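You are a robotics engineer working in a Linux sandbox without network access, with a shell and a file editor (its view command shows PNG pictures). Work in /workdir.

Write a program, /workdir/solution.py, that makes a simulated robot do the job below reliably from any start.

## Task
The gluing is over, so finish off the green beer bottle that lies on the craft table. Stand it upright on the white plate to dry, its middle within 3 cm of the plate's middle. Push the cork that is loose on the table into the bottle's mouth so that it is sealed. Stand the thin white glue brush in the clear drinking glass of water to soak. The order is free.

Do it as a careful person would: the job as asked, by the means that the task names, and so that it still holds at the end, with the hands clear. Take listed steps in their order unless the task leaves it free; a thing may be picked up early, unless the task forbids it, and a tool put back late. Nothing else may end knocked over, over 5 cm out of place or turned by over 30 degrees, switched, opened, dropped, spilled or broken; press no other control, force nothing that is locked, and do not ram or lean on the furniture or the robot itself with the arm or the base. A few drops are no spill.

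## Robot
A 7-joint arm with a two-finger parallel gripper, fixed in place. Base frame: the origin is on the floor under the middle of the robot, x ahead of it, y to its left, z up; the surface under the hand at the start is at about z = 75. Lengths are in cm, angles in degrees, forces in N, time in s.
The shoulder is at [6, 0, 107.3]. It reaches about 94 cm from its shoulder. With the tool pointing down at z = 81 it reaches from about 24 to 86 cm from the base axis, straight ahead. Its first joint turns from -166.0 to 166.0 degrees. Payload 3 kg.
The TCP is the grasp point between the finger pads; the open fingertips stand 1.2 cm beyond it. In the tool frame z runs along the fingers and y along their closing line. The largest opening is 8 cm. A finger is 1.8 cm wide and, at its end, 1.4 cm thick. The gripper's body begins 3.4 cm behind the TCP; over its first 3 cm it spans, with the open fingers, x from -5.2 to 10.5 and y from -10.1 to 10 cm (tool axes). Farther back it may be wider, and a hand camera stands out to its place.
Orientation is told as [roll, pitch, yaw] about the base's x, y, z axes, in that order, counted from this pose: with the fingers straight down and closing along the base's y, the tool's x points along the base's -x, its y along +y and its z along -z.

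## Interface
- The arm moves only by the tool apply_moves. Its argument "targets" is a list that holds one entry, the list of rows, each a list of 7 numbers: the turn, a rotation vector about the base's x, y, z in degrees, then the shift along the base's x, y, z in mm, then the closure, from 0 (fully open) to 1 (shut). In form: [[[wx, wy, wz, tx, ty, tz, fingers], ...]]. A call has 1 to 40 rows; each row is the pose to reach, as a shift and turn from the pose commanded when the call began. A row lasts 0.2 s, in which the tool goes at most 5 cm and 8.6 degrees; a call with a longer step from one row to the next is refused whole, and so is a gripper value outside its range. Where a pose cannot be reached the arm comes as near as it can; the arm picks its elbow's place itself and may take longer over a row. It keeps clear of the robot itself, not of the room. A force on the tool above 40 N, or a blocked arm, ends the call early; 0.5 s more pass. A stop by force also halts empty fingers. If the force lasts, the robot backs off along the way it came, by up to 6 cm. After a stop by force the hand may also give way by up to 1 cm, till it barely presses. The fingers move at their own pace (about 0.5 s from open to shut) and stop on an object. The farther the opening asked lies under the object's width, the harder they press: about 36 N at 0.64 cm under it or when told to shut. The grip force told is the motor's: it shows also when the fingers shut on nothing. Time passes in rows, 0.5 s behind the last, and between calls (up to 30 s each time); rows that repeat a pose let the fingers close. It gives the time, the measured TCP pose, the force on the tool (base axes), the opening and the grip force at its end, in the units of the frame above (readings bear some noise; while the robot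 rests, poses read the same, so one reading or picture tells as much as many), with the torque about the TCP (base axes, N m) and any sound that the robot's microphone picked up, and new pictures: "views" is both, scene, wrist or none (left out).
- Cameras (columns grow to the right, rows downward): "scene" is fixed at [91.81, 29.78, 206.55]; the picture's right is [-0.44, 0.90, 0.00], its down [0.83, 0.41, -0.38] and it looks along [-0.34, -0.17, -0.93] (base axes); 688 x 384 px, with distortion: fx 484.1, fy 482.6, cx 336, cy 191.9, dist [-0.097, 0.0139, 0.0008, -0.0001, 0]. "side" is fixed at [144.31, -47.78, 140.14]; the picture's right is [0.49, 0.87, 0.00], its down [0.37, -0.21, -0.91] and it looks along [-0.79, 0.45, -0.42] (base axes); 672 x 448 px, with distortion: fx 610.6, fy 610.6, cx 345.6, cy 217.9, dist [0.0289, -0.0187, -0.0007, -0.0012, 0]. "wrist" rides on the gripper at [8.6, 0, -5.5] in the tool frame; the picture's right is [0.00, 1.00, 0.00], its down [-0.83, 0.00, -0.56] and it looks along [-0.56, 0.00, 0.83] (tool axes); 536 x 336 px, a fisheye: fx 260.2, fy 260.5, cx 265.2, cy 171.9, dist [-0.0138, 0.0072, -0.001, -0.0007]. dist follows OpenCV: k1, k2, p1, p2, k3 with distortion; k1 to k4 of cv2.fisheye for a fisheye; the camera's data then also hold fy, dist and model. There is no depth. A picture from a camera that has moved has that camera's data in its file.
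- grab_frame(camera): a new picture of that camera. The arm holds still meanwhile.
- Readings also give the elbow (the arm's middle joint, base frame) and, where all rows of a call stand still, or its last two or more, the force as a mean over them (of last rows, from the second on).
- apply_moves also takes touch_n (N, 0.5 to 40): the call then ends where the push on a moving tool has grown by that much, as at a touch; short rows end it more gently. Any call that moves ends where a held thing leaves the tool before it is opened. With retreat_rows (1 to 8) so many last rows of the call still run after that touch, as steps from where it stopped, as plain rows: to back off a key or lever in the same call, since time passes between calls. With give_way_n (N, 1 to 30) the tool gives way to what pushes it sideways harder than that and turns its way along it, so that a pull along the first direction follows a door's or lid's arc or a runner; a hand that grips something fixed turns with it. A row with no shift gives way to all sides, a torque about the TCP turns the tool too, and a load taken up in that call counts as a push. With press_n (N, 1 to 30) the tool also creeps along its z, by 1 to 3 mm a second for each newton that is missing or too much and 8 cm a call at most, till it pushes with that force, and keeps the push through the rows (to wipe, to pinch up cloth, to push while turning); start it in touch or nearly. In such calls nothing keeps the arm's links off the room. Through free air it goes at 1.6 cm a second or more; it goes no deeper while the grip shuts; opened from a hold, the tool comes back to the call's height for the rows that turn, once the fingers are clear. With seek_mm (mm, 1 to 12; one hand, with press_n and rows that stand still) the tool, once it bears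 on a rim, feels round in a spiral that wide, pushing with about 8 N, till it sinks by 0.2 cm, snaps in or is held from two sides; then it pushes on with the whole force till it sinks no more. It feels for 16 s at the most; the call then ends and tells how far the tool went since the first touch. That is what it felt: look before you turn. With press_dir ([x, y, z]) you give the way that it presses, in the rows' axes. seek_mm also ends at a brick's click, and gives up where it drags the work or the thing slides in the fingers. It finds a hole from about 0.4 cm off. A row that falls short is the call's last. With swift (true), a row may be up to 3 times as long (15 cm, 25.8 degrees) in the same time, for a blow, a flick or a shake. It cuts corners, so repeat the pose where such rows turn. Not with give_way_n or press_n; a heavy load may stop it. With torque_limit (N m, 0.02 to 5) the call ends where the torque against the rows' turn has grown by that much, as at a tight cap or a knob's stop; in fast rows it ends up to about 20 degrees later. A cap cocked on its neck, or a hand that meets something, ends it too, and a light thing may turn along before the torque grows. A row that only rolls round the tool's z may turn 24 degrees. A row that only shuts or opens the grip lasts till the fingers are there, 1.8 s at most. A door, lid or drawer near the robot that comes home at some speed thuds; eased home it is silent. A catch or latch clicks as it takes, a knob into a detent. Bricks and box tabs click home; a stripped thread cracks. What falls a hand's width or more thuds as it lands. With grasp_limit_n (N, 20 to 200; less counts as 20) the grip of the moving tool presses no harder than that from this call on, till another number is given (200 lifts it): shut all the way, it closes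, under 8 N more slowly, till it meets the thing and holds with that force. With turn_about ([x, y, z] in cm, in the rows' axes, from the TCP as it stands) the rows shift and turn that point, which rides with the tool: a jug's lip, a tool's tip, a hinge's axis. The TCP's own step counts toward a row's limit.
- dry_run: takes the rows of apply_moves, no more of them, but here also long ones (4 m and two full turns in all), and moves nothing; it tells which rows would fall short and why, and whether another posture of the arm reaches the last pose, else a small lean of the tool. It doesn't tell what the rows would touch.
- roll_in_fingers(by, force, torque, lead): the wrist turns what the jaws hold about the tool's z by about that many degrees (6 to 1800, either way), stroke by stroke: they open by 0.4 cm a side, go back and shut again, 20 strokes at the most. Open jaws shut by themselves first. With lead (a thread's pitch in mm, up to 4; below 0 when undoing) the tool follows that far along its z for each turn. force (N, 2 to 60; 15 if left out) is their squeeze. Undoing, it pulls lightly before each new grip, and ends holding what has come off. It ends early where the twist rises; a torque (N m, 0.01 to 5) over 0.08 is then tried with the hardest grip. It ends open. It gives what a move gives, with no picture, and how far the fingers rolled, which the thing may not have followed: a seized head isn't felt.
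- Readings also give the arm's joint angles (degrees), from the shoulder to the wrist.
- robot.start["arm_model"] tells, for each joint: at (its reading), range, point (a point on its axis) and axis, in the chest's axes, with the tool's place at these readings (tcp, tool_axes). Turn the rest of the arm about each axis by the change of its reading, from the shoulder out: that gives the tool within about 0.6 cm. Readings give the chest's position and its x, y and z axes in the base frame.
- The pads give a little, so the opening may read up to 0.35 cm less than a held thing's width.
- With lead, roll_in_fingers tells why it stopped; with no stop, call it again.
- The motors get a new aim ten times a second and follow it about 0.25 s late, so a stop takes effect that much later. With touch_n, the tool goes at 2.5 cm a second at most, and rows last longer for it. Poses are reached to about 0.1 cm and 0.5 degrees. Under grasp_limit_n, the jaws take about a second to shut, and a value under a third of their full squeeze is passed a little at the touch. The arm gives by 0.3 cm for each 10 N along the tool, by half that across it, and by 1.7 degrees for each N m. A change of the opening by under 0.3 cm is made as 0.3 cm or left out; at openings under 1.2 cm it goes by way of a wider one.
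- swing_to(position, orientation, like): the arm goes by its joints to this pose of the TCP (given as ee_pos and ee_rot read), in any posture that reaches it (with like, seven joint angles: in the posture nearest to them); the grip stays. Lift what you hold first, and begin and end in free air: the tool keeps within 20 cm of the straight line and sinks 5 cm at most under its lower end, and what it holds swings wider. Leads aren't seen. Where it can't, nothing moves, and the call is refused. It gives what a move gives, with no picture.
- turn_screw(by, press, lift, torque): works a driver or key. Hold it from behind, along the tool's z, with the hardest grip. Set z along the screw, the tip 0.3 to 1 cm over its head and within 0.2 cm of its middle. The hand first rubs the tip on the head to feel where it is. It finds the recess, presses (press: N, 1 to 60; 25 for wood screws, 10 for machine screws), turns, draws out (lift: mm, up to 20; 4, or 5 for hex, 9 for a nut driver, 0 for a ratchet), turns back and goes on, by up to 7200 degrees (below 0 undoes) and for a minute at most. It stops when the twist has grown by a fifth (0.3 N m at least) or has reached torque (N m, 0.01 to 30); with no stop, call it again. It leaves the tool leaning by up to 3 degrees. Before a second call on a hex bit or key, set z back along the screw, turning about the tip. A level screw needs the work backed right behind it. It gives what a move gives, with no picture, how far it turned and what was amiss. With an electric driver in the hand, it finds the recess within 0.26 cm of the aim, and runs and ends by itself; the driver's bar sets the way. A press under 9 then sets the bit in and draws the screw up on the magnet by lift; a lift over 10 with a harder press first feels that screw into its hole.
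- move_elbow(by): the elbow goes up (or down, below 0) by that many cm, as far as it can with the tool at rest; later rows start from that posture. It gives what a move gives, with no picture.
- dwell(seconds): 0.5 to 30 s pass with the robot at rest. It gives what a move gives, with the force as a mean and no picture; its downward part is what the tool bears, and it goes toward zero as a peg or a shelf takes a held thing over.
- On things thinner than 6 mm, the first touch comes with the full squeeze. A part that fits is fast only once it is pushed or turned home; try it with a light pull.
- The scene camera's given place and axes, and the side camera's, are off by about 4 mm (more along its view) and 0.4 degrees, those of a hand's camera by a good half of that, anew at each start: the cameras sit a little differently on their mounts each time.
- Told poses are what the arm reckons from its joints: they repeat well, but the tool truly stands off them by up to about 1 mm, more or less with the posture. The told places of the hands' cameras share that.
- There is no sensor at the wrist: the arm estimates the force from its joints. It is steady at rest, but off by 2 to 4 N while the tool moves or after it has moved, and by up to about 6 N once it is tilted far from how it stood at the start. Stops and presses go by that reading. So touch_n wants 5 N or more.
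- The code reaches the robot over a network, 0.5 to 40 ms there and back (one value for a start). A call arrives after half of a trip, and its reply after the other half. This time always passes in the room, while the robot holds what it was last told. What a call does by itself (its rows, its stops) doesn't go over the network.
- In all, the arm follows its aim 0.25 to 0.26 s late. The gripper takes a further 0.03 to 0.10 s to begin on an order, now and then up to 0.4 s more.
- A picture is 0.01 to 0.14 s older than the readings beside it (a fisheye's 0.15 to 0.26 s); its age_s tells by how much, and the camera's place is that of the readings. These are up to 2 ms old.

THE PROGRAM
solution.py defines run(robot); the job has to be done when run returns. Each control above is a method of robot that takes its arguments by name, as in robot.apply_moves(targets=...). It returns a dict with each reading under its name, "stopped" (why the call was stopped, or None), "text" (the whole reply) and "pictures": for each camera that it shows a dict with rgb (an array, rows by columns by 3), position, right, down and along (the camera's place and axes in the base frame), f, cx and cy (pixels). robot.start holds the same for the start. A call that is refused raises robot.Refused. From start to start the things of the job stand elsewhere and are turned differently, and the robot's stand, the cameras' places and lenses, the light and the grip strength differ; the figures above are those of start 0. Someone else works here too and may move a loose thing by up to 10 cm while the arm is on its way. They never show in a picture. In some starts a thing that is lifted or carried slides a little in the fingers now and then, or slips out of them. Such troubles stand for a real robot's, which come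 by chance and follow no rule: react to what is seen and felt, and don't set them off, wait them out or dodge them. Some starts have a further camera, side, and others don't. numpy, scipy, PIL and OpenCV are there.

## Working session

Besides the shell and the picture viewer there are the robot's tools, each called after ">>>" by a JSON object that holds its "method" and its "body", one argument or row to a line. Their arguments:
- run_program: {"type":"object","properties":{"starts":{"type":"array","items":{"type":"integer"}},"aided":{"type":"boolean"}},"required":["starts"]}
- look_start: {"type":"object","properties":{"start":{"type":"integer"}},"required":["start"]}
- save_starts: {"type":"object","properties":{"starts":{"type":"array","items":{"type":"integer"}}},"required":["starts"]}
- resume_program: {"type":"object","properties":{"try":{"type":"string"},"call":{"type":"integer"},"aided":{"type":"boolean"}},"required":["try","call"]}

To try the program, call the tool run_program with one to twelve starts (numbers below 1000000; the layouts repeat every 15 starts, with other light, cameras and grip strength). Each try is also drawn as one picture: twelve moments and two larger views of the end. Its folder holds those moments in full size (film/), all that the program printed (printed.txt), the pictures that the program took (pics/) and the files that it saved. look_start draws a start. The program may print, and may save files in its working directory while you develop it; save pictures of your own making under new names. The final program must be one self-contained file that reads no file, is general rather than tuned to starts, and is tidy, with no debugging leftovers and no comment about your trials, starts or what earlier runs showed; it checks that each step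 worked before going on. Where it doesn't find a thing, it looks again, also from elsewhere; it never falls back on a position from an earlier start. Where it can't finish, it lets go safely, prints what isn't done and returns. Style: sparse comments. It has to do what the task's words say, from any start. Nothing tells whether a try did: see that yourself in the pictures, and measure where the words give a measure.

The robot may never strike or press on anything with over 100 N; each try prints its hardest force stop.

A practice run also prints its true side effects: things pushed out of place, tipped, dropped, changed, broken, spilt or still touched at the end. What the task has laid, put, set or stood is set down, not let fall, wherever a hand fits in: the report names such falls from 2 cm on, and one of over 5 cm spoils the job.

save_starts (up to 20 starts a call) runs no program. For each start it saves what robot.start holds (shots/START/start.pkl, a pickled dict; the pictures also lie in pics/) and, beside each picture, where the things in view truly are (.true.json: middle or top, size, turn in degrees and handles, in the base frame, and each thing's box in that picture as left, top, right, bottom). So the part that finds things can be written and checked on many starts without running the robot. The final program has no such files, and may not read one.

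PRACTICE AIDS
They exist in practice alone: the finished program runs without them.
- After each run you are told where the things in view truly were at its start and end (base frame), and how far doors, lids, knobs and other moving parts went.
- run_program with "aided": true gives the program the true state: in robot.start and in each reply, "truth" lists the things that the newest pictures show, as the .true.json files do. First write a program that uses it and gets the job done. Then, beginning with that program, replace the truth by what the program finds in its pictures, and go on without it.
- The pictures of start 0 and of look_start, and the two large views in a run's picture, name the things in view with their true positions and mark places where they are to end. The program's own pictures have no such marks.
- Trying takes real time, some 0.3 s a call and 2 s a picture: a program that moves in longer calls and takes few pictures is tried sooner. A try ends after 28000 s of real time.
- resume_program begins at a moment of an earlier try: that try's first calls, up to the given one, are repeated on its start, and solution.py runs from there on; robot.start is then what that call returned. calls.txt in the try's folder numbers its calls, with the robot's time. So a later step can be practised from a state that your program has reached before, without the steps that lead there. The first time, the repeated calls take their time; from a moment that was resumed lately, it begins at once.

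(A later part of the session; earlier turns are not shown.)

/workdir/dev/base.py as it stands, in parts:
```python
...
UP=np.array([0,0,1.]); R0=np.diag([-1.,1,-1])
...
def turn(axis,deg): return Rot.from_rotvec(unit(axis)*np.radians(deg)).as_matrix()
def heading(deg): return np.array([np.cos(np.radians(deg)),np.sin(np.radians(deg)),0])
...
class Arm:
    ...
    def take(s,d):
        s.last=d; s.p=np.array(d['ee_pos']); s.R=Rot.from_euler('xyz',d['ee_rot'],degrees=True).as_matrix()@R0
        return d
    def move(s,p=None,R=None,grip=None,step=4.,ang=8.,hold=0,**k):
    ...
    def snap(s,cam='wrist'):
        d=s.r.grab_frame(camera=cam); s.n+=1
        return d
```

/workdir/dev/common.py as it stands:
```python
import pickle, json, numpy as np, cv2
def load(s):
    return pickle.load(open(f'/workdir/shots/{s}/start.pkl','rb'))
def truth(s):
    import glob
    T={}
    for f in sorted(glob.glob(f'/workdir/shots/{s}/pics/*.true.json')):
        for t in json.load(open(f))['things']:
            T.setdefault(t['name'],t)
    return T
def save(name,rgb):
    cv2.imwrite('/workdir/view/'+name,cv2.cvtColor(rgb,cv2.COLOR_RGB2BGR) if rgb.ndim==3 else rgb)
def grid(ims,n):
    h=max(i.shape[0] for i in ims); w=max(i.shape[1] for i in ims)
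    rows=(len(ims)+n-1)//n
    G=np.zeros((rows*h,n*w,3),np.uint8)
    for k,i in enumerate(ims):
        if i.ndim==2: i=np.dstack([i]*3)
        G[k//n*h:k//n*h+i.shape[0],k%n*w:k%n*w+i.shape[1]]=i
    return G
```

>>> {"method": "run_program", "body": {
  "starts": [0],
  "aided": true
}}

```text
start 0: the program ran to its end; ended at 45 s after 37 calls; force stops 0; side effects: none; picture: runs/002_start0/film.png
truly, at the start (base frame, cm): beer bottle middle [41.4, 14.0, 78.7], turned -148.0 degrees; plate top [64.6, 24.3, 75.3], turned 90.0 degrees; glue brush middle [49.3, 33.1, 75.4], turned -110.0 degrees; rinsing glass middle [62.7, -9.6, 80.0], turned 19.0 degrees; small spray bottle trigger middle [39.0, -28.0, 93.0], turned to -0.0 degrees (shut 0.0, open 20.0); red sand jar lid middle [35.8, -19.0, 82.6], turned 87.0 degrees; blue sand jar lid middle [35.0, -9.5, 82.6], turned 78.0 degrees; small spray bottle middle [36.0, -28.5, 86.2], turned -170.0 degrees; funnel middle [47.7, -17.6, 79.1], turned -70.0 degrees; red sand jar middle [35.8, -19.0, 78.9], turned 87.0 degrees; blue sand jar middle [35.0, -9.5, 78.9], turned 78.0 degrees; mixing cup middle [61.5, -19.5, 78.0], turned 90.0 degrees; banding wheel plate middle [43.5, -40.5, 80.5], turned to -0.0 degrees (shut 0.0, open 360.0); yellow sand jar middle [67.5, 3.5, 78.9], turned 82.0 degrees
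truly, at the end (base frame, cm): beer bottle middle [41.5, 13.9, 78.7], turned -148.0 degrees; plate top [64.6, 24.3, 75.3], turned 90.0 degrees; glue brush middle [49.3, 33.1, 75.4], turned -110.0 degrees; rinsing glass middle [62.7, -9.6, 80.0], turned 19.0 degrees; glue jar middle [37.8, 30.3, 79.7], turned 90.0 degrees; glue jar lid middle [37.9, 22.0, 75.6], turned 89.0 degrees; pink paint tube cap middle [36.5, 37.2, 84.5], turned 37.0 degrees; paint bottle cap middle [35.0, 38.7, 85.0], turned 60.0 degrees; purple paint tube cap middle [31.5, 38.6, 84.5], turned -67.0 degrees; pink paint tube middle [36.2, 37.6, 80.0], turned 37.0 degrees; paint bottle cap middle [33.9, 40.6, 86.2], turned 110.0 degrees; white paint tube cap middle [37.5, 40.8, 84.6], turned 108.0 degrees; paint bottle middle [35.0, 38.7, 80.4], turned 60.0 degrees; purple paint tube middle [32.1, 38.9, 80.1], turned -67.0 degrees; white paint tube middle [37.0, 40.7, 80.1], turned 108.0 degrees; paint bottle middle [33.9, 40.6, 81.0], turned 110.0 degrees
truly, parts that move: small spray bottle trigger turns from 0 (shut) to 20 (open) degrees: -0 at the start, -0 to -0 on the way, -0 at the end; banding wheel plate turns from 0 (shut) to 360 (open) degrees: -0 at the start, -0 to -0 on the way, -0 at the end; paper drawer slides from 0 (shut) to 320 (open) mm: 0 at the start, 0 to 0 on the way, 0 at the end
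3, 159.1, 16.6, 38.7, 78.7] None
{'stopped': None, 'text': 'would fall short: row 1, 2 (row 1: the arm is stretched; short by 3.7 cm and 0.0 degrees; no clear posture reaches the last pose from here)', 'would fall short': 'row 1, 2 (row 1: the arm is stretched; short by 3.7 cm and 0.0 degrees; no clear posture reaches the last pose from here)', 'truth': [{'name': 'beer bottle', 'centre': [41.5, 13.9, 78.7], 'size': [7.7, 7.7, 27.8], 'yaw': -148.0, 'tilt': 90, 'foot_top_z': [74.2, 83.3]}, {'name': 'plate', 'top': [64.6, 24.3, 75.3], 'size': [12.0, 12.0], 'yaw': 90.0}, {'name': 'glue brush', 'centre': [49.3, 33.1, 75.4], 'size': [18.3, 0.8, 0.8], 'yaw': -110.0, 'tilt': 1, 'foot_top_z': [74.8, 76.0]}, {'name': 'rinsing glass', 'centre': [62.7, -9.6, 80.0], 'size': [7.0, 6.8, 10.0], 'yaw': 19.0, 'tilt': 0, 'foot_top_z': [75.0, 85.0]}, {'name': 'glue jar', 'centre': [37.8, 30.3, 79.7], 'size': [6.7, 6.7, 9.4], 'yaw': 90.0, 'tilt': 0, 'foot_top_z': [75.0, 84.3]}, {'name': 'glue jar lid', 'centre': [37.9, 22.0, 75.6], 'size': [6.2, 6.1, 1.3], 'yaw': 89.0, 'tilt': 180, 'foot_top_z': [75.0, 76.3]}, {'name': 'pink paint tube cap', 'centre': [36.5, 37.2, 84.5], 'size': [1.1, 1.1, 1.0], 'yaw': 37.0, 'tilt': 5, 'foot_top_z': [83.9, 85.0]}, {'name': 'paint bottle cap', 'centre': [35.0, 38.7, 85.0], 'size': [1.6, 1.6, 2.0], 'yaw': 60.0, 'tilt': 0, 'foot_top_z': [84.0, 86.0]}, {'name': 'purple paint tube cap', 'centre': [31.5, 38.6, 84.5], 'size': [1.3, 1.2, 1.0], 'yaw': -67.0, 'tilt': 8, 'foot_top_z': [83.9, 85.1]}, {'name': 'paint bottle cap', 'centre': [33.9, 40.6, 86.2], 'size': [1.8, 1.8, 2.0], 'yaw': 110.0, 'tilt': 0, 'foot_top_z': [85.2, 87.2]}, {'name': 'white paint tube cap', 'centre': [37.5, 40.8, 84.6], 'size': [1.3, 1.2, 1.0], 'yaw': 108.0, 'tilt': 7, 'foot_top_z': [84.0, 85.2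]}, {'name': 'paint bottle', 'centre': [35.0, 38.7, 80.4], 'size': [1.8, 1.8, 10.0], 'yaw': 60.0, 'tilt': 0, 'foot_top_z': [75.4, 85.4]}, {'name': 'purple paint tube', 'centre': [32.1, 38.9, 80.1], 'size': [2.2, 1.5, 9.4], 'yaw': -67.0, 'tilt': 8, 'foot_top_z': [75.3, 84.8]}, {'name': 'paint bottle', 'centre': [33.9, 40.6, 81.0], 'size': [2.3, 2.3, 11.2], 'yaw': 110.0, 'tilt': 0, 'foot_top_z': [75.4, 86.6]}, {'name': 'flame tin', 'centre': [34.5, 39.9, 79.6], 'size': [8.4, 8.4, 9.2], 'yaw': 90.0, 'tilt': 0, 'foot_top_z': [75.0, 84.2]}, {'name': 'blue sand jar lid', 'centre': [35.0, -9.5, 82.6], 'size': [4.8, 4.7, 1.1], 'yaw': 78.0, 'tilt': 0, 'foot_top_z': [82.0, 83.1]}], 'pictures': {}}
```

```bash
cd /workdir/runs/002_start0; cut -c1-900 printed.txt | head -70; ls . pics film
```

```text
move [ 70.   6. 100.] -> [70.01, 6.03, 99.91] [0.0, -20.0, 4.8] F [-0.5, -1.0, -0.1] T [0.14, 0.04, -0.11] op 8.0 0.1 [-5.1, 13.1, 10.6, 119.7, -5.2, 27.5, 4.2] None
dict_keys(['stopped', 'text', 'taken', 'truth', 'pictures']) taken
[('beer bottle', [41.4, 14.0, 78.7], [7.7, 7.7, 27.8]), ('plate', None, [12.0, 12.0]), ('glue brush', [49.3, 33.1, 75.4], [18.3, 0.8, 0.8]), ('rinsing glass', [62.7, -9.6, 80.0], [7.0, 6.8, 10.0]), ('yellow sand jar', [67.5, 3.5, 78.9], [4.7, 4.7, 7.8]), ('yellow sand jar lid', [75.5, -2.5, 75.5], [4.8, 4.7, 1.1]), ('bottle cork', [88.0, 5.0, 76.6], [2.2, 2.2, 3.2]), ('plate', [64.6, 24.3, 76.1], [23.3, 23.3, 2.2]), ('mixing cup', [61.5, -19.5, 78.0], [6.2, 6.0, 6.0]), ('sponge', [74.5, -22.5, 76.6], None), ('funnel', [47.7, -17.6, 79.1], [9.6, 8.3, 8.2]), ('paper drawer', [87.3, 12.1, 64.7], None), ('blue sand jar lid', [35.0, -9.5, 82.6], [4.8, 4.7, 1.1]), ('teaspoon', [71.0, 40.5, 75.7], [14.0, 2.9, 1.4]), ('glue jar lid', [37.8, 21.9, 75.7], [6.2, 6.1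, 1.3]), ('blue sand jar', [35.0, -9.5, 78.9], [4.7, 4.7, 7.8])]
move [84.  6. 84.] -> [83.96, 5.92, 84.05] [-0.1, -24.9, 5.1] F [-0.9, -1.8, -2.3] T [0.23, -0.18, -0.07] op 8.0 0.1 [-1.1, 49.5, 5.9, 87.7, -10.1, 18.3, 5.6] None
[('beer bottle', [41.4, 14.0, 78.7], [7.7, 7.7, 27.8]), ('plate', None, [12.0, 12.0]), ('glue brush', [49.3, 33.1, 75.4], [18.3, 0.8, 0.8]), ('rinsing glass', [62.7, -9.6, 80.0], [7.0, 6.8, 10.0]), ('bottle cork', [88.0, 5.0, 76.6], [2.2, 2.2, 3.2]), ('yellow sand jar lid', [75.5, -2.5, 75.5], [4.8, 4.7, 1.1]), ('yellow sand jar', [67.5, 3.5, 78.9], [4.7, 4.7, 7.8]), ('paper drawer', [87.3, 12.1, 64.7], None), ('plate', [64.6, 24.3, 76.1], [23.3, 23.3, 2.2]), ('sponge', [74.5, -22.5, 76.6], None), ('mixing cup', [61.5, -19.5, 78.0], [6.2, 6.0, 6.0]), ('teaspoon', [71.0, 40.5, 75.7], [14.0, 2.9, 1.4]), ('funnel', [47.7, -17.6, 79.1], [9.6, 8.3, 8.2])]
time: 4.6
ee_pos: [83.96, 5.92, 84.05]
ee_rot: [-0.1, -24.9, 5.1]
ft_force: [-0.9, -1.8, -2.3]
wrist_torque: [0.23, -0.18, -0.07]
opening: 8.0
grip_force: 0.1
joint angles: [-1.1, 49.5, 5.9, 87.7, -10.1, 18.3, 5.6]
elbow: [35.41, 0.31, 121.62]
joints allow a turn about the tool's z of: [150.0, -240.0]
chest position: [0.0, -0.0, 107.27]
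chest axes: [[1.0, 0.0, 0.0], [0.0, 1.0, 0.0], [0.0, 0.0, 1.0]]
move [62.7 -9.6 98. ] -> [62.7, -9.51, 97.94] [0.3, -0.1, 0.1] F [-0.7, -0.8, -0.9] T [-0.06, 0.09, -0.1] op 8.0 0.1 [-17.6, 10.6, 8.2, 119.3, -1.5, 50.1, -8.6] None
move [49.3 33.  95. ] -> [49.35, 33.01, 95.11] [-0.3, -0.2, -0.1] F [1.2, -1.4, -0.4] T [-0.02, 0.16, -0.02] op 8.0 0.1 [10.4, 9.5, 27.3, 126.8, -6.7, 45.0, 42.2] None
move [ 41.4  14.  100. ] -> [41.31, 13.93, 100.04] [0.4, 19.9, 0.2] F [0.4, 1.4, 0.9] T [-0.21, -0.08, -0.13] op 8.0 0.1 [0.6, -13.3, 17.5, 141.2, 10.6, 70.9, 11.7] None
move [41.4 14.  86.7] -> [41.48, 14.05, 86.66] [-0.4, 0.4, -58.5] F [-0.3, 1.1, -0.4] T [-0.22, 0.12, -0.05] op 8.0 0.1 [-8.2, -3.4, 30.7, 159.3, 5.2, 24.2, 76.3] None
move [41.4 14.  84.7] -> [41.38, 13.97, 84.71] [0.1, -0.2, -57.9] F [-1.0, -0.7, -0.2] T [-0.25, 0.03, -0.13] op 8.0 0.2 [-9.3, 0.7, 30.6, 159.8, -1.5, 19.5, 80.6] None
move [41.4 14.  79.3] -> [41.41, 13.99, 79.29] [0.1, -0.2, -57.9] F [0.1, -1.8, 0.8] T [0.15, 0.18, -0.24] op 8.0 0.1 [-2.6, 13.3, 18.5, 157.4, -23.8, 10.8, 96.9] None
time: 17.1
ee_pos: [41.41, 13.99, 79.29]
ee_rot: [0.1, -0.2, -57.9]
ft_force: [0.1, -1.8, 0.8]
wrist_torque: [0.15, 0.18, -0.24]
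opening: 8.0
grip_force: 0.1
joint angles: [-2.6, 13.3, 18.5, 157.4, -23.8, 10.8, 96.9]
elbow: [21.0, 2.0, 136.31]
joints allow a turn about the tool's z of: [90.0, -340.0]
chest position: [0.01, -0.0, 107.27]
chest axes: [[1.0, 0.0, -0.0001], [0.0, 1.0, 0.0], [0.0001, 0.0, 1.0]]
move [41.41 13.99 79.29] -> [41.39, 14.0, 79.3] [0.0, 0.3, -57.9] F [-0.8, -1.6, 1.3] T [-0.21, 0.06, -0.24] op 7.5 35.6 [-3.5, 13.3, 19.6, 157.5, -22.7, 10.8, 95.7] None
time: 20.2
ee_pos: [41.39, 14.01, 79.3]
ee_rot: [0.0, 0.3, -57.9]
ft_force: [0.2, -1.1, 0.7]
mean force: [-0.07, -1.36, 0.89]
wrist_torque: [0.12, 0.23, -0.04]
opening: 7.5
grip_force: 36.1
joint angles: [-3.6, 13.3, 19.6, 157.5, -22.6, 10.8, 95.7]
elbow: [20.99, 1.8, 136.3]
chest position: [0.0, -0.0, 107.27]
chest axes: [[1.0, 0.0, 0.0], [0.0, 1.0, 0.0], [0.0, 0.0, 1.0]]
move [41.4 14.  82.7] -> [41.41, 13.98, 82.66] [0.0, 0.3, -57.8] F [0.3, 0.5, -5.4] T [0.05, 0.31, -0.11] op 7.5 36.4 [-9.6, 5.7, 28.9, 159.2, -8.7, 16.0, 85.3] None
time: 23.6
ee_pos: [41.41, 13.99, 82.62]
ee_rot: [-0.1, 0.1, -57.8]
ft_force: [-0.4, 0.5, -5.7]
mean force: [-0.21, 0.52, -5.7]
wrist_torque: [0.1, 0.22, -0.03]
opening: 7.5
grip_force: 36.2
joint angles: [-9.4, 5.8, 28.6, 159.2, -9.7, 16.0, 86.2]
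elbow: [16.89, 2.2, 137.99]
chest position: [0.01, -0.0, 107.27]
chest axes: [[1.0, 0.0, -0.0001], [0.0, 1.0, 0.0], [0.0001, 0.0, 1.0]]
{'name': 'beer bottle', 'centre': [41.4, 14.0, 82.1], 'size': [7.7, 7.7, 27.8], 'yaw': -148.0, 'tilt': 90, 'foot_top_z': [77.6, 86.6]}
move [41.4 14.  78.7] -> [41.44, 14.03, 79.31] [-0.1, 0.0, -57.7] F [-1.7, 0.3, -3.1] T [-0.09, -0.14, 0.08] op 7.5 36.3 [-3.3, 13.4, 19.3, 157.2, -23.6, 11.1, 96.5] stopped in row 8: the force on the tool changed by as much as was asked; the commanded pose now lies on the row's line, as far along as the tool got
move [41.44 14.03 79.31] -> [41.44, 14.02, 79.31] [-0.1, 0.0, -57.8] F [-1.1, 0.0, 0.6] T [-0.07, -0.1, 0.11] op 8.0 0.1 [-3.3, 13.4, 19.3, 157.2, -23.6, 11.1, 96.5] None
move [41.4 14.  88.7] -> [41.36, 14.0, 88.65] [0.0, 0.1, -57.8] F [-0.8, 0.2, -1.8] T [-0.07, -0.14, -0.22] op 8.0 0.1 [-9.5, -8.3, 33.1, 159.6, 10.0, 27.7, 72.2] None
move [37.43 20.36 88.7 ] -> [37.45, 20.35, 88.74] [0.0, -0.1, -57.8] F [0.3, -1.0, -0.4] T [0.05, 0.16, -0.17] op 8.0 0.1 [-3.4, -10.2, 39.3, 160.5, 13.5, 28.1, 81.3] None
move [37.43 20.36 78.7 ] -> [37.42, 20.35, 78.68] [-0.1, 0.0, -57.8] F [-1.8, -1.8, 0.8] T [0.15, -0.3, -0.05] op 8.0 0.1 [6.6, 14.4, 19.5, 157.7, -28.7, 10.0, 111.6] None
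move [37.42 20.35 78.68] -> [37.41, 20.36, 78.67] [-0.1, 0.1, -57.8] F [-1.6, -1.5, 0.4] T [0.22, -0.19, 0.05] op 4.53 36.2 [6.5, 14.5, 19.6, 157.7, -28.6, 10.0, 111.6] None
move [37.41 20.36 82.67] -> [37.43, 20.34, 82.68] [-0.1, 0.2, -57.8] F [-1.2, -1.4, -4.5] T [0.08, -0.12, -0.13] op 4.53 35.1 [-2.7, 5.1, 33.3, 160.3, -9.4, 15.8, 97.3] None
time: 39.6
.:
calls.txt
film
film.png
pics
printed.txt
solution.py

film:
00_0s.png
01_7s.png
02_7s.png
03_14s.png
04_19s.png
05_26s.png
06_26s.png
07_34s.png
08_40s.png
09_45s.png
10_45s.png
11_45s.png

pics:
000_scene.json
000_scene.png
000_side.json
000_side.png
000_wrist.json
000_wrist.png
002_wrist.json
002_wrist.png
004_wrist.json
004_wrist.png
007_wrist.json
007_wrist.png
009_wrist.json
009_wrist.png
011_wrist.json
011_wrist.png
014_wrist.json
014_wrist.png
017_wrist.json
017_wrist.png
018_side.json
018_side.png
024_side.json
024_side.png
030_wrist.json
030_wrist.png
033_wrist.json
033_wrist.png
034_side.json
034_side.png
039_side.json
039_side.png
```

```bash
cd /workdir/dev; cat > mont.py <<'E'
import sys,glob
from common import *
run,pat,n=sys.argv[1],sys.argv[2],int(sys.argv[3]); sc=float(sys.argv[4]) if len(sys.argv)>4 else 1
fs=[]
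for p in pat.split(','): fs+=sorted(glob.glob(f'/workdir/runs/{run}*/pics/{p}*.png'))
ims=[]
for f in fs:
    im=cv2.resize(cv2.imread(f)[...,::-1].copy(),None,fx=sc,fy=sc,interpolation=cv2.INTER_CUBIC if sc>1 else cv2.INTER_AREA)
    cv2.putText(im,f.split('/')[-1][:-4],(3,14),0,.5,(0,255,255),1); ims.append(im)
save('m.png',grid(ims,n))
E
python3 mont.py 002 '*wrist' 3
```

```text
(no output)
```

View /workdir/view/m.png

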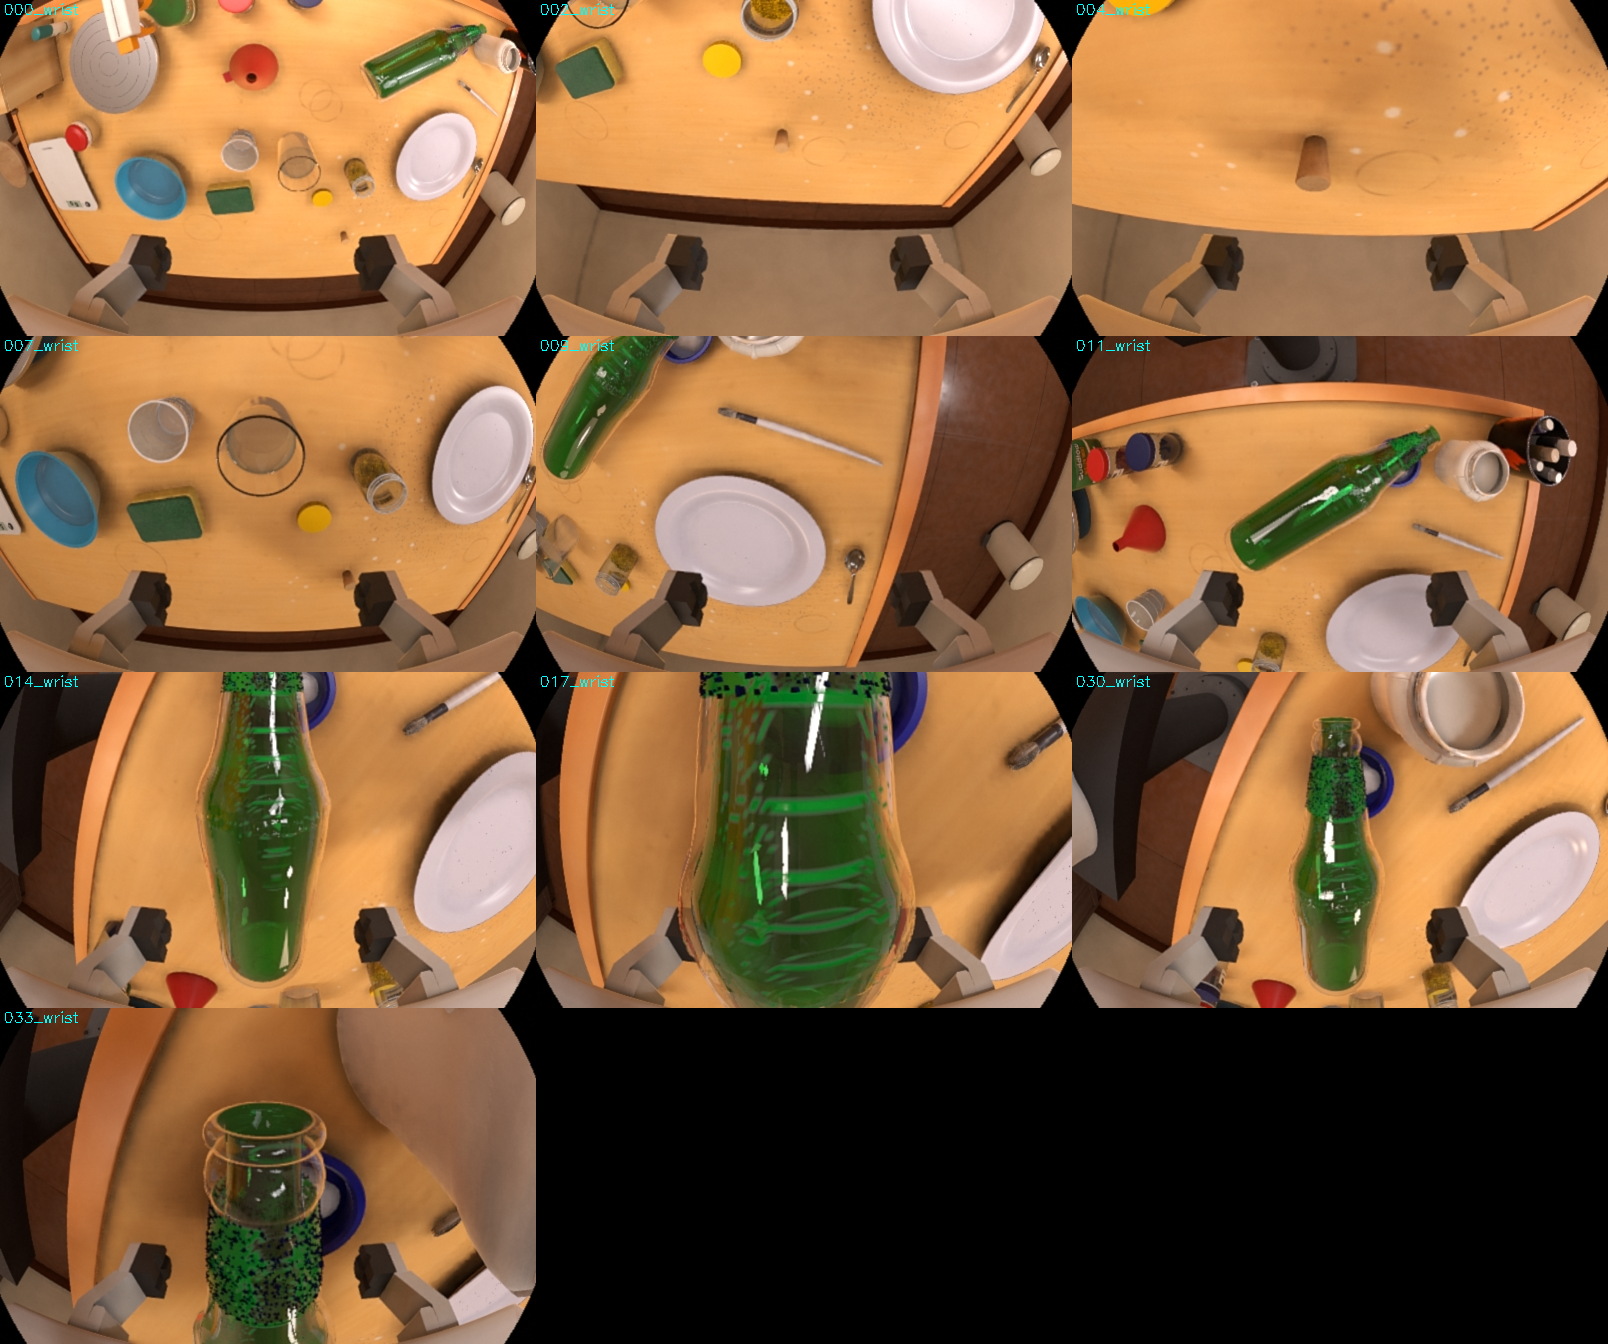

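```bash
cd /workdir/runs/002_start0; cut -c1-300 printed.txt | sed -n 70,86p | grep -v chest; head -c 700 calls.txt; cd ../../dev; python3 mont.py 002 '018,039' 2
```

```text
time: 39.6
ee_pos: [37.42, 20.34, 82.68]
ee_rot: [-0.1, 0.2, -57.8]
ft_force: [-1.1, -1.4, -4.4]
mean force: [-1.19, -1.47, -4.4]
wrist_torque: [0.06, -0.12, -0.14]
opening: 4.53
grip_force: 35.7
joint angles: [-2.7, 5.1, 33.2, 160.3, -9.4, 15.8, 97.3]
elbow: [15.9, 4.1, 138.2]
{'name': 'beer bottle', 'centre': [41.4, 14.0, 81.4], 'size': [7.7, 7.7, 27.8], 'yaw': -145.0, 'tilt': 78, 'foot_top_z': [74.1, 88.7]}
move [37.43 20.34 78.68] -> [37.41, 20.34, 78.72] [-0.2, -0.1, -57.7] F [-1.2, 0.7, 1.4] T [-0.22, -0.09, -0.01] op 4.51 35.3 [6.6, 14.2, 19.6, 157.8, -28.6, 10.1, 111.6] None
move [37.41 20.34 78.72] -> [37.41, 20.34, 78.72] [-0.2, -0.1, -57.7] F [-1.8, 0.2, 1.9] T [-0.22, -0.14, -0.1] op 8.0 0.1 [6.6, 14.3, 19.6, 157.8, -28.5, 10.1, 111.5] None
move [37.43 20.36 93.7 ] -> [37.33, 20.38, 93.69] [0.0, 0.1, -57.7] F [-0.1, -1.7, -0.6] T [0.06, 0.03, -0.14] op 8.0 0.1 [3.3, -19.4, 32.3, 159.1, 16.6, 38.7, 78.7] None
{'stopped': None, 'text': 'would fall short: row 1, 2 (row 1: the arm is stretched; short by 3.7 cm and 0.0 degrees; no clear posture reaches the last pose from here)', 'would fall short': 'row 1, 2 (row 1: the arm is stretched; short by 3.7 cm and 0.0 degrees; no clear posture reaches the last pose
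1 2.7 s apply_moves
2 2.7 s grab_frame
3 4.6 s apply_moves
4 4.6 s grab_frame
5 6.8 s apply_moves
6 6.8 s grab_frame
7 9.7 s apply_moves
8 9.7 s grab_frame
9 11.4 s apply_moves
10 11.5 s grab_frame
11 13.6 s apply_moves
12 13.6 s grab_frame
13 14.3 s apply_moves
14 17.1 s apply_moves
15 17.1 s grab_frame
16 17.1 s grab_frame
17 18.7 s apply_moves
18 20.2 s dwell
19 22.1 s apply_moves
20 23.6 s dwell
21 23.6 s grab_frame
22 25.9 s apply_moves
23 27.4 s apply_moves
24 28.7 s apply_moves
25 29.6 s apply_moves
26 29.7 s grab_frame
27 34.4 s apply_moves
28 34.4 s grab_frame
29 34.4 s grab_frame
30 36.1 s apply_moves
31 38.1 s apply_moves
32 39.6 s dwell
33 39.6 s grab_frame
34 41.8 s apply_moves
```

View /workdir/view/m.png

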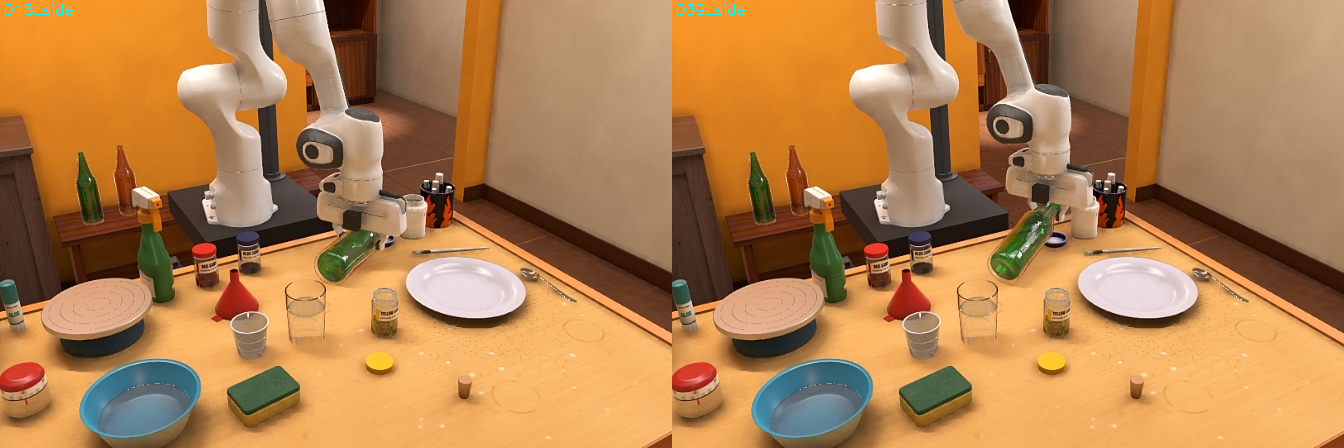

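```bash
cd /workdir/dev; cat > kin.py <<'E'
import numpy as np
from scipy.spatial.transform import Rotation as Rot
class Kin:
    def __init__(self, start):
        m = start["arm_model"]
        chest, axes = np.array(start["chest position"]), np.array(start["chest axes"])
        self.q0 = np.radians(m["at"])
        self.low, self.high = np.radians(m["range"]).T
        self.points = np.array(m["point"]) @ axes + chest
        a = np.array(m["axis"]) @ axes
        self.axes = a/np.linalg.norm(a,axis=1,keepdims=True)
        self.tcp = np.array(m["tcp"]) @ axes + chest
        self.tool = Rot.from_matrix((np.array(m["tool_axes"]) @ axes).T).as_matrix()
        self.skew = np.array([np.cross(np.eye(3), a) for a in self.axes])
    def forward(self, q):
        q = np.atleast_2d(q) - self.q0
        R, t = np.tile(np.eye(3), (len(q), 1, 1)), np.zeros((len(q), 3))
        points, axes = [], []
        for i, K in enumerate(self.skew):
            points.append(R @ self.points[i] + t)
            axes.append(R @ self.axes[i])
            R = R @ (np.eye(3) + np.sin(q[:, i, None, None]) * K + (1 - np.cos(q[:, i, None, None])) * (K @ K))
            t = points[-1] - R @ self.points[i]
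        return R @ self.tcp + t, R @ self.tool, np.stack(points, 1), np.stack(axes, 1)
    def solve(self, q, p, R, steps=40, w=30.):
        q = np.atleast_2d(q).copy()
        for i in range(steps + 1):
            tcp, tool, points, axes = self.forward(q)
            err = np.c_[(p - tcp) / w, Rot.from_matrix(R @ tool.transpose(0, 2, 1)).as_rotvec()]
            size = np.linalg.norm(err, axis=1)
            if i == steps or size.max() < 1e-4:
                return q, size < 4e-3
            J = np.concatenate([np.cross(axes, tcp[:, None] - points) / w, axes], 2)
            dq = (J @ np.linalg.solve(J.transpose(0, 2, 1) @ J + 1e-3 * np.eye(6), err[..., None]))[..., 0]
            dq /= np.maximum(1, np.abs(dq).max(1, keepdims=True) / 0.4)
            q = np.clip(q + dq, self.low, self.high)
E
cat > e2.py <<'E'
def run(robot):
    a=Arm(robot); K=Kin(robot.start); log=[]
    def swing(p,R,seed):
        q,ok=K.solve(np.radians(seed),np.array(p,float),R)
        t0=a.last['time']
        try:
            d=a.take(robot.swing_to(position=[float(x) for x in p],orientation=Rot.from_matrix(R@R0).as_euler('xyz',degrees=True).tolist(),like=np.degrees(q[0]).tolist()))
        except robot.Refused as e:
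            print('refused',e); return
        print('swing',ok,np.degrees(q[0]).round(1),'\n     ',d['joint angles'],p,d['ee_pos'],d['ee_rot'],'dt',round(d['time']-t0,1),d['stopped'],(K.forward(np.radians(d['joint angles']))[0][0]-d['ee_pos']).round(2))
    swing([50,0,110],tool(0),[0,0,0,120,0,60,0])
    swing([50,0,110],tool(0),[40,0,-40,120,0,60,0])
    a.move(hold=10)
    swing([51,0,110],tool(0),a.last['joint angles'])
    swing([60,20,105],tool(20),[0,20,30,100,0,60,0])
    a.move(hold=10)
    swing([60,20,105],tool(20),[50,20,-50,100,0,60,0])
    a.move(hold=10)
    a.move([60,20,95]); a.move([60,20,105])
    swing([60,20,105],tool(200),[20,20,0,100,0,60,-180])
    swing([40,-40,112],tool(-45),[-45,0,0,120,0,60,0])
    swing([41.4,14,100],tool(-58),[20,0,0,140,0,40,80])
    e=heading(122); y=np.cross(e,UP)
    R=tool(-58)
    for i in range(1,7):
        a.move([41.4,14,100],turn(y,15*i)@R)
    R=a.R
    for i in range(1,5):
        a.move(np.array([41.4,14,100])+i/4*np.array([23,10,0]),turn(UP,-10*i)@R)
    a.snap('side');a.snap('scene')
    a.move(hold=20)
    print(robot.move_elbow(by=-5)['text'])
E
cat base.py kin.py e2.py > ../solution.py
```

```text
(no output)
```

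>>> {"method": "run_program", "body": {
  "starts": [0]
}}

```text
start 0: the program ran to its end; ended at 48 s after 27 calls; force stops 0; side effects: none; picture: runs/003_start0/film.png
truly, at the start (base frame, cm): beer bottle middle [41.4, 14.0, 78.7], turned -148.0 degrees; plate top [64.6, 24.3, 75.3], turned 90.0 degrees; glue brush middle [49.3, 33.1, 75.4], turned -110.0 degrees; rinsing glass middle [62.7, -9.6, 80.0], turned 19.0 degrees; small spray bottle trigger middle [39.0, -28.0, 93.0], turned to -0.0 degrees (shut 0.0, open 20.0); red sand jar lid middle [35.8, -19.0, 82.6], turned 87.0 degrees; blue sand jar lid middle [35.0, -9.5, 82.6], turned 78.0 degrees; small spray bottle middle [36.0, -28.5, 86.2], turned -170.0 degrees; funnel middle [47.7, -17.6, 79.1], turned -70.0 degrees; red sand jar middle [35.8, -19.0, 78.9], turned 87.0 degrees; blue sand jar middle [35.0, -9.5, 78.9], turned 78.0 degrees; mixing cup middle [61.5, -19.5, 78.0], turned 90.0 degrees; banding wheel plate middle [43.5, -40.5, 80.5], turned to -0.0 degrees (shut 0.0, open 360.0); yellow sand jar middle [67.5, 3.5, 78.9], turned 82.0 degrees
truly, at the end (base frame, cm): beer bottle middle [41.4, 14.0, 78.7], turned -148.0 degrees; plate top [64.6, 24.3, 75.3], turned 90.0 degrees; glue brush middle [49.3, 33.1, 75.4], turned -110.0 degrees; rinsing glass middle [62.7, -9.6, 80.0], turned 19.0 degrees; plate middle [64.6, 24.3, 76.1], turned 90.0 degrees; teaspoon middle [71.0, 40.5, 75.7], turned -176.0 degrees; yellow sand jar middle [67.5, 3.5, 78.9], turned 82.0 degrees; glue jar middle [37.8, 30.3, 79.7], turned 90.0 degrees; pink paint tube cap middle [36.5, 37.2, 84.5], turned 37.0 degrees; white paint tube cap middle [37.5, 40.8, 84.6], turned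 108.0 degrees; paint bottle cap middle [35.0, 38.7, 85.0], turned 60.0 degrees; glue jar lid middle [37.8, 21.9, 75.7], turned 89.0 degrees; paint bottle cap middle [33.9, 40.6, 86.2], turned 110.0 degrees; white paint tube middle [37.0, 40.7, 80.1], turned 108.0 degrees; yellow sand jar lid middle [75.5, -2.5, 75.5], turned 90.0 degrees; bottle cork middle [88.0, 5.0, 76.6], turned 90.0 degrees
truly, parts that move: small spray bottle trigger turns from 0 (shut) to 20 (open) degrees: -0 at the start, -0 to -0 on the way, -0 at the end; banding wheel plate turns from 0 (shut) to 360 (open) degrees: -0 at the start, -0 to -0 on the way, -0 at the end; spares drawer slides from 0 (shut) to 95 (open) mm: 0 at the start, 0 to 0 on the way, 0 at the end; dial turns from 0 (shut) to 355 (open) degrees: 0 at the start, 0 to 0 on the way, 0 at the end; sticks drawer slides from 0 (shut) to 95 (open) mm: 0 at the start, 0 to 0 on the way, 0 at the end
1]
swing [ True] [ 20.9 -23.8   0.7 154.6   0.4  49.3  79.3] 
      [20.1, -23.8, 1.6, 154.6, 0.8, 49.2, 78.8] [41.4, 14, 100] [41.35, 14.03, 100.0] [0.0, 0.0, -57.8] dt 2.6 None [ 0.02  0.01 -0.04]
move [ 41.4  14.  100. ] -> [41.46, 14.04, 100.0] [0.2, 15.1, -58.0] F [-2.1, -1.1, 0.3] T [0.01, -0.2, -0.16] op 8.0 0.0 [23.3, -21.4, -7.2, 152.0, 14.9, 54.0, 65.5] None
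move [ 41.4  14.  100. ] -> [41.34, 13.91, 100.01] [-0.2, 29.9, -58.0] F [-1.2, -2.0, -0.7] T [-0.08, 0.11, -0.05] op 8.0 0.1 [24.8, -17.4, -14.6, 148.5, 26.6, 62.6, 53.9] None
move [ 41.4  14.  100. ] -> [41.5, 14.01, 99.96] [-0.1, 45.1, -58.0] F [-2.0, -0.8, -0.2] T [-0.13, 0.09, -0.24] op 8.0 0.2 [25.1, -11.0, -20.7, 144.3, 37.2, 73.5, 43.7] None
move [ 41.4  14.  100. ] -> [41.38, 14.0, 100.05] [0.0, 59.9, -58.4] F [-2.2, -0.2, -1.5] T [-0.03, 0.01, -0.25] op 8.0 0.0 [23.9, -3.5, -24.9, 140.6, 45.9, 86.1, 35.6] None
move [ 41.4  14.  100. ] -> [41.34, 13.96, 99.98] [0.6, 75.0, -57.4] F [-1.4, 0.3, -0.2] T [-0.21, 0.11, -0.34] op 8.0 0.1 [21.3, 6.3, -26.7, 136.3, 52.6, 100.8, 28.3] None
move [ 41.4  14.  100. ] -> [41.5, 14.08, 100.01] [25.9, 89.8, -32.0] F [-2.9, -4.2, -0.7] T [-0.07, 0.18, -0.61] op 8.0 0.0 [17.8, 16.1, -25.8, 132.3, 58.0, 114.9, 23.3] None
move [ 47.15  16.5  100.  ] -> [47.08, 16.49, 100.03] [6.4, 89.9, -61.0] F [-3.1, -4.5, -1.6] T [-0.04, 0.03, -0.75] op 8.0 0.0 [20.0, 18.8, -26.6, 129.1, 69.9, 111.4, 28.0] None
move [ 52.9  19.  100. ] -> [52.91, 18.97, 99.96] [17.9, 90.0, -60.2] F [-3.7, -2.6, -2.3] T [-0.03, 0.15, -0.82] op 8.0 0.1 [20.3, 20.9, -24.5, 126.5, 82.2, 105.1, 32.3] None
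move [ 58.65  21.5  100.  ] -> [58.65, 21.51, 99.98] [-64.4, 90.0, -152.1] F [-3.2, -0.7, -2.1] T [-0.02, 0.09, -0.65] op 8.0 0.1 [21.1, 23.2, -21.9, 122.8, 93.7, 97.7, 35.8] None
move [ 64.4  24.  100. ] -> [64.37, 23.99, 100.0] [6.6, 89.8, -91.5] F [-1.6, -1.5, -1.0] T [0.04, 0.06, -0.61] op 8.0 0.1 [24.3, 25.9, -21.3, 118.6, 105.7, 89.1, 38.0] None
move [ 64.37  23.99 100.  ] -> [64.38, 24.02, 100.0] [10.5, 89.8, -87.7] F [-1.8, -1.7, -1.1] T [0.03, 0.15, -0.5] op 8.0 0.0 [24.3, 25.8, -21.3, 118.6, 105.8, 89.0, 38.0] None
time: 47.8
ee_pos: [64.35, 24.03, 100.01]
ee_rot: [21.0, 89.6, -77.2]
ft_force: [-2.1, -1.2, -0.8]
wrist_torque: [0.07, -0.09, -0.59]
opening: 8.0
grip_force: 0.2
joint angles: [58.3, 42.3, -60.3, 120.5, 123.5, 108.6, 45.3]
elbow: [24.92, 16.89, 127.91]
chest position: [0.0, 0.01, 107.27]
chest axes: [[1.0, 0.0001, 0.0], [-0.0001, 1.0, -0.0001], [0.0, 0.0001, 1.0]]
```

```bash
cd /workdir/runs/003*; sed -e 's/ T \[[^]]*\]//' printed.txt | head -42; cd ../../dev; python3 mont.py 003 '0[1-9]*side,0[1-9]*scene' 2
```

```text
swing [ True] [ -0.  -19.9   0.  135.4  -0.   64.5  -0. ] 
      [-0.2, -19.9, 0.2, 135.4, 0.2, 64.6, 0.0] [50, 0, 110] [50.01, 0.03, 110.03] [0.1, 0.1, -0.1] dt 1.4 None [-0.03  0.02 -0.05]
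swing [ True] [ 41.2 -25.4 -37.1 134.9 -16.4  66.7  13.5] 
      [40.9, -25.3, -36.8, 134.9, -16.3, 66.7, 13.4] [50, 0, 110] [50.01, 0.04, 110.03] [-0.1, 0.0, 0.1] dt 1.9 None [-0.01 -0.04  0.  ]
move [5.0010e+01 4.0000e-02 1.1003e+02] -> [50.01, 0.04, 110.03] [-0.1, 0.0, 0.1] F [-0.7, -0.3, 0.8] op 8.0 0.1 [40.9, -25.3, -36.8, 134.9, -16.2, 66.6, 13.4] None
swing [ True] [ 41.6 -23.3 -37.7 133.3 -15.3  66.3  12.5] 
      [41.4, -23.2, -37.5, 133.4, -15.3, 66.2, 12.4] [51, 0, 110] [50.97, 0.01, 109.96] [0.0, 0.0, 0.1] dt 0.8 None [ 0.01  0.02 -0.03]
swing [ True] [ -5.2   6.5  26.4 114.3  -3.4  59.9   2.7] 
      [-3.5, 6.4, 24.5, 114.4, -3.0, 59.8, 2.4] [60, 20, 105] [59.99, 19.97, 105.03] [0.0, -0.1, 20.0] dt 2.5 None [-0.01 -0.03 -0.09]
move [ 59.99  19.97 105.03] -> [59.99, 19.99, 105.03] [0.0, -0.1, 20.0] F [-0.4, -2.0, -2.3] op 8.0 0.0 [-3.4, 6.4, 24.5, 114.4, -3.0, 59.7, 2.5] None
swing [ True] [ 64.1   8.2 -45.4 114.2   6.8  60.1  -4.4] 
      [60.0, 7.8, -41.2, 114.0, 5.8, 60.3, -3.8] [60, 20, 105] [60.02, 19.96, 105.05] [-0.1, 0.2, 20.0] dt 2.6 None [ 0.05 -0.01  0.04]
move [ 60.02  19.96 105.05] -> [60.02, 19.95, 105.04] [-0.1, 0.2, 20.0] F [0.3, -0.5, -2.1] op 8.0 0.0 [59.9, 7.8, -41.1, 114.0, 5.8, 60.3, -3.8] None
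move [60. 20. 95.] -> [60.0, 20.03, 94.94] [-0.1, 0.2, 20.0] F [-0.7, -0.9, -0.6] op 8.0 0.2 [58.4, 17.2, -39.4, 119.8, 14.5, 47.9, -9.6] None
move [ 60.  20. 105.] -> [59.95, 20.04, 105.03] [-0.1, 0.2, 20.0] F [-0.4, 1.0, -1.1] op 8.0 0.0 [59.9, 7.7, -40.9, 114.2, 5.6, 60.2, -3.6] None
swing [ True] [ 2.020e+01  5.900e+00  1.000e-01  1.143e+02 -0.000e+00  5.980e+01
 -1.797e+02] 
      [22.7, 5.9, -2.4, 114.4, 0.3, 59.6, -179.8] [60, 20, 105] [59.99, 20.04, 104.94] [0.0, 0.1, -160.0] dt 4.8 None [ 0.01  0.02 -0.02]
swing [ True] [-47.3  -5.8  -2.3 117.9  -0.3  67.8  -4.5] 
      [-48.5, -5.7, -1.1, 117.8, 0.0, 68.0, -4.7] [40, -40, 112] [40.02, -40.05, 112.02] [0.1, 0.1, -45.0] dt 4.9 None [ 0.02  0.06 -0.01]
swing [ True] [ 20.9 -23.8   0.7 154.6   0.4  49.3  79.3] 
      [20.1, -23.8, 1.6, 154.6, 0.8, 49.2, 78.8] [41.4, 14, 100] [41.35, 14.03, 100.0] [0.0, 0.0, -57.8] dt 2.6 None [ 0.02  0.01 -0.04]
move [ 41.4  14.  100. ] -> [41.46, 14.04, 100.0] [0.2, 15.1, -58.0] F [-2.1, -1.1, 0.3] op 8.0 0.0 [23.3, -21.4, -7.2, 152.0, 14.9, 54.0, 65.5] None
move [ 41.4  14.  100. ] -> [41.34, 13.91, 100.01] [-0.2, 29.9, -58.0] F [-1.2, -2.0, -0.7] op 8.0 0.1 [24.8, -17.4, -14.6, 148.5, 26.6, 62.6, 53.9] None
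move [ 41.4  14.  100. ] -> [41.5, 14.01, 99.96] [-0.1, 45.1, -58.0] F [-2.0, -0.8, -0.2] op 8.0 0.2 [25.1, -11.0, -20.7, 144.3, 37.2, 73.5, 43.7] None
move [ 41.4  14.  100. ] -> [41.38, 14.0, 100.05] [0.0, 59.9, -58.4] F [-2.2, -0.2, -1.5] op 8.0 0.0 [23.9, -3.5, -24.9, 140.6, 45.9, 86.1, 35.6] None
move [ 41.4  14.  100. ] -> [41.34, 13.96, 99.98] [0.6, 75.0, -57.4] F [-1.4, 0.3, -0.2] op 8.0 0.1 [21.3, 6.3, -26.7, 136.3, 52.6, 100.8, 28.3] None
move [ 41.4  14.  100. ] -> [41.5, 14.08, 100.01] [25.9, 89.8, -32.0] F [-2.9, -4.2, -0.7] op 8.0 0.0 [17.8, 16.1, -25.8, 132.3, 58.0, 114.9, 23.3] None
move [ 47.15  16.5  100.  ] -> [47.08, 16.49, 100.03] [6.4, 89.9, -61.0] F [-3.1, -4.5, -1.6] op 8.0 0.0 [20.0, 18.8, -26.6, 129.1, 69.9, 111.4, 28.0] None
move [ 52.9  19.  100. ] -> [52.91, 18.97, 99.96] [17.9, 90.0, -60.2] F [-3.7, -2.6, -2.3] op 8.0 0.1 [20.3, 20.9, -24.5, 126.5, 82.2, 105.1, 32.3] None
move [ 58.65  21.5  100.  ] -> [58.65, 21.51, 99.98] [-64.4, 90.0, -152.1] F [-3.2, -0.7, -2.1] op 8.0 0.1 [21.1, 23.2, -21.9, 122.8, 93.7, 97.7, 35.8] None
move [ 64.4  24.  100. ] -> [64.37, 23.99, 100.0] [6.6, 89.8, -91.5] F [-1.6, -1.5, -1.0] op 8.0 0.1 [24.3, 25.9, -21.3, 118.6, 105.7, 89.1, 38.0] None
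move [ 64.37  23.99 100.  ] -> [64.38, 24.02, 100.0] [10.5, 89.8, -87.7] F [-1.8, -1.7, -1.1] op 8.0 0.0 [24.3, 25.8, -21.3, 118.6, 105.8, 89.0, 38.0] None
time: 47.8
ee_pos: [64.35, 24.03, 100.01]
ee_rot: [21.0, 89.6, -77.2]
ft_force: [-2.1, -1.2, -0.8]
wrist_torque: [0.07, -0.09, -0.59]
opening: 8.0
grip_force: 0.2
joint angles: [58.3, 42.3, -60.3, 120.5, 123.5, 108.6, 45.3]
elbow: [24.92, 16.89, 127.91]
```

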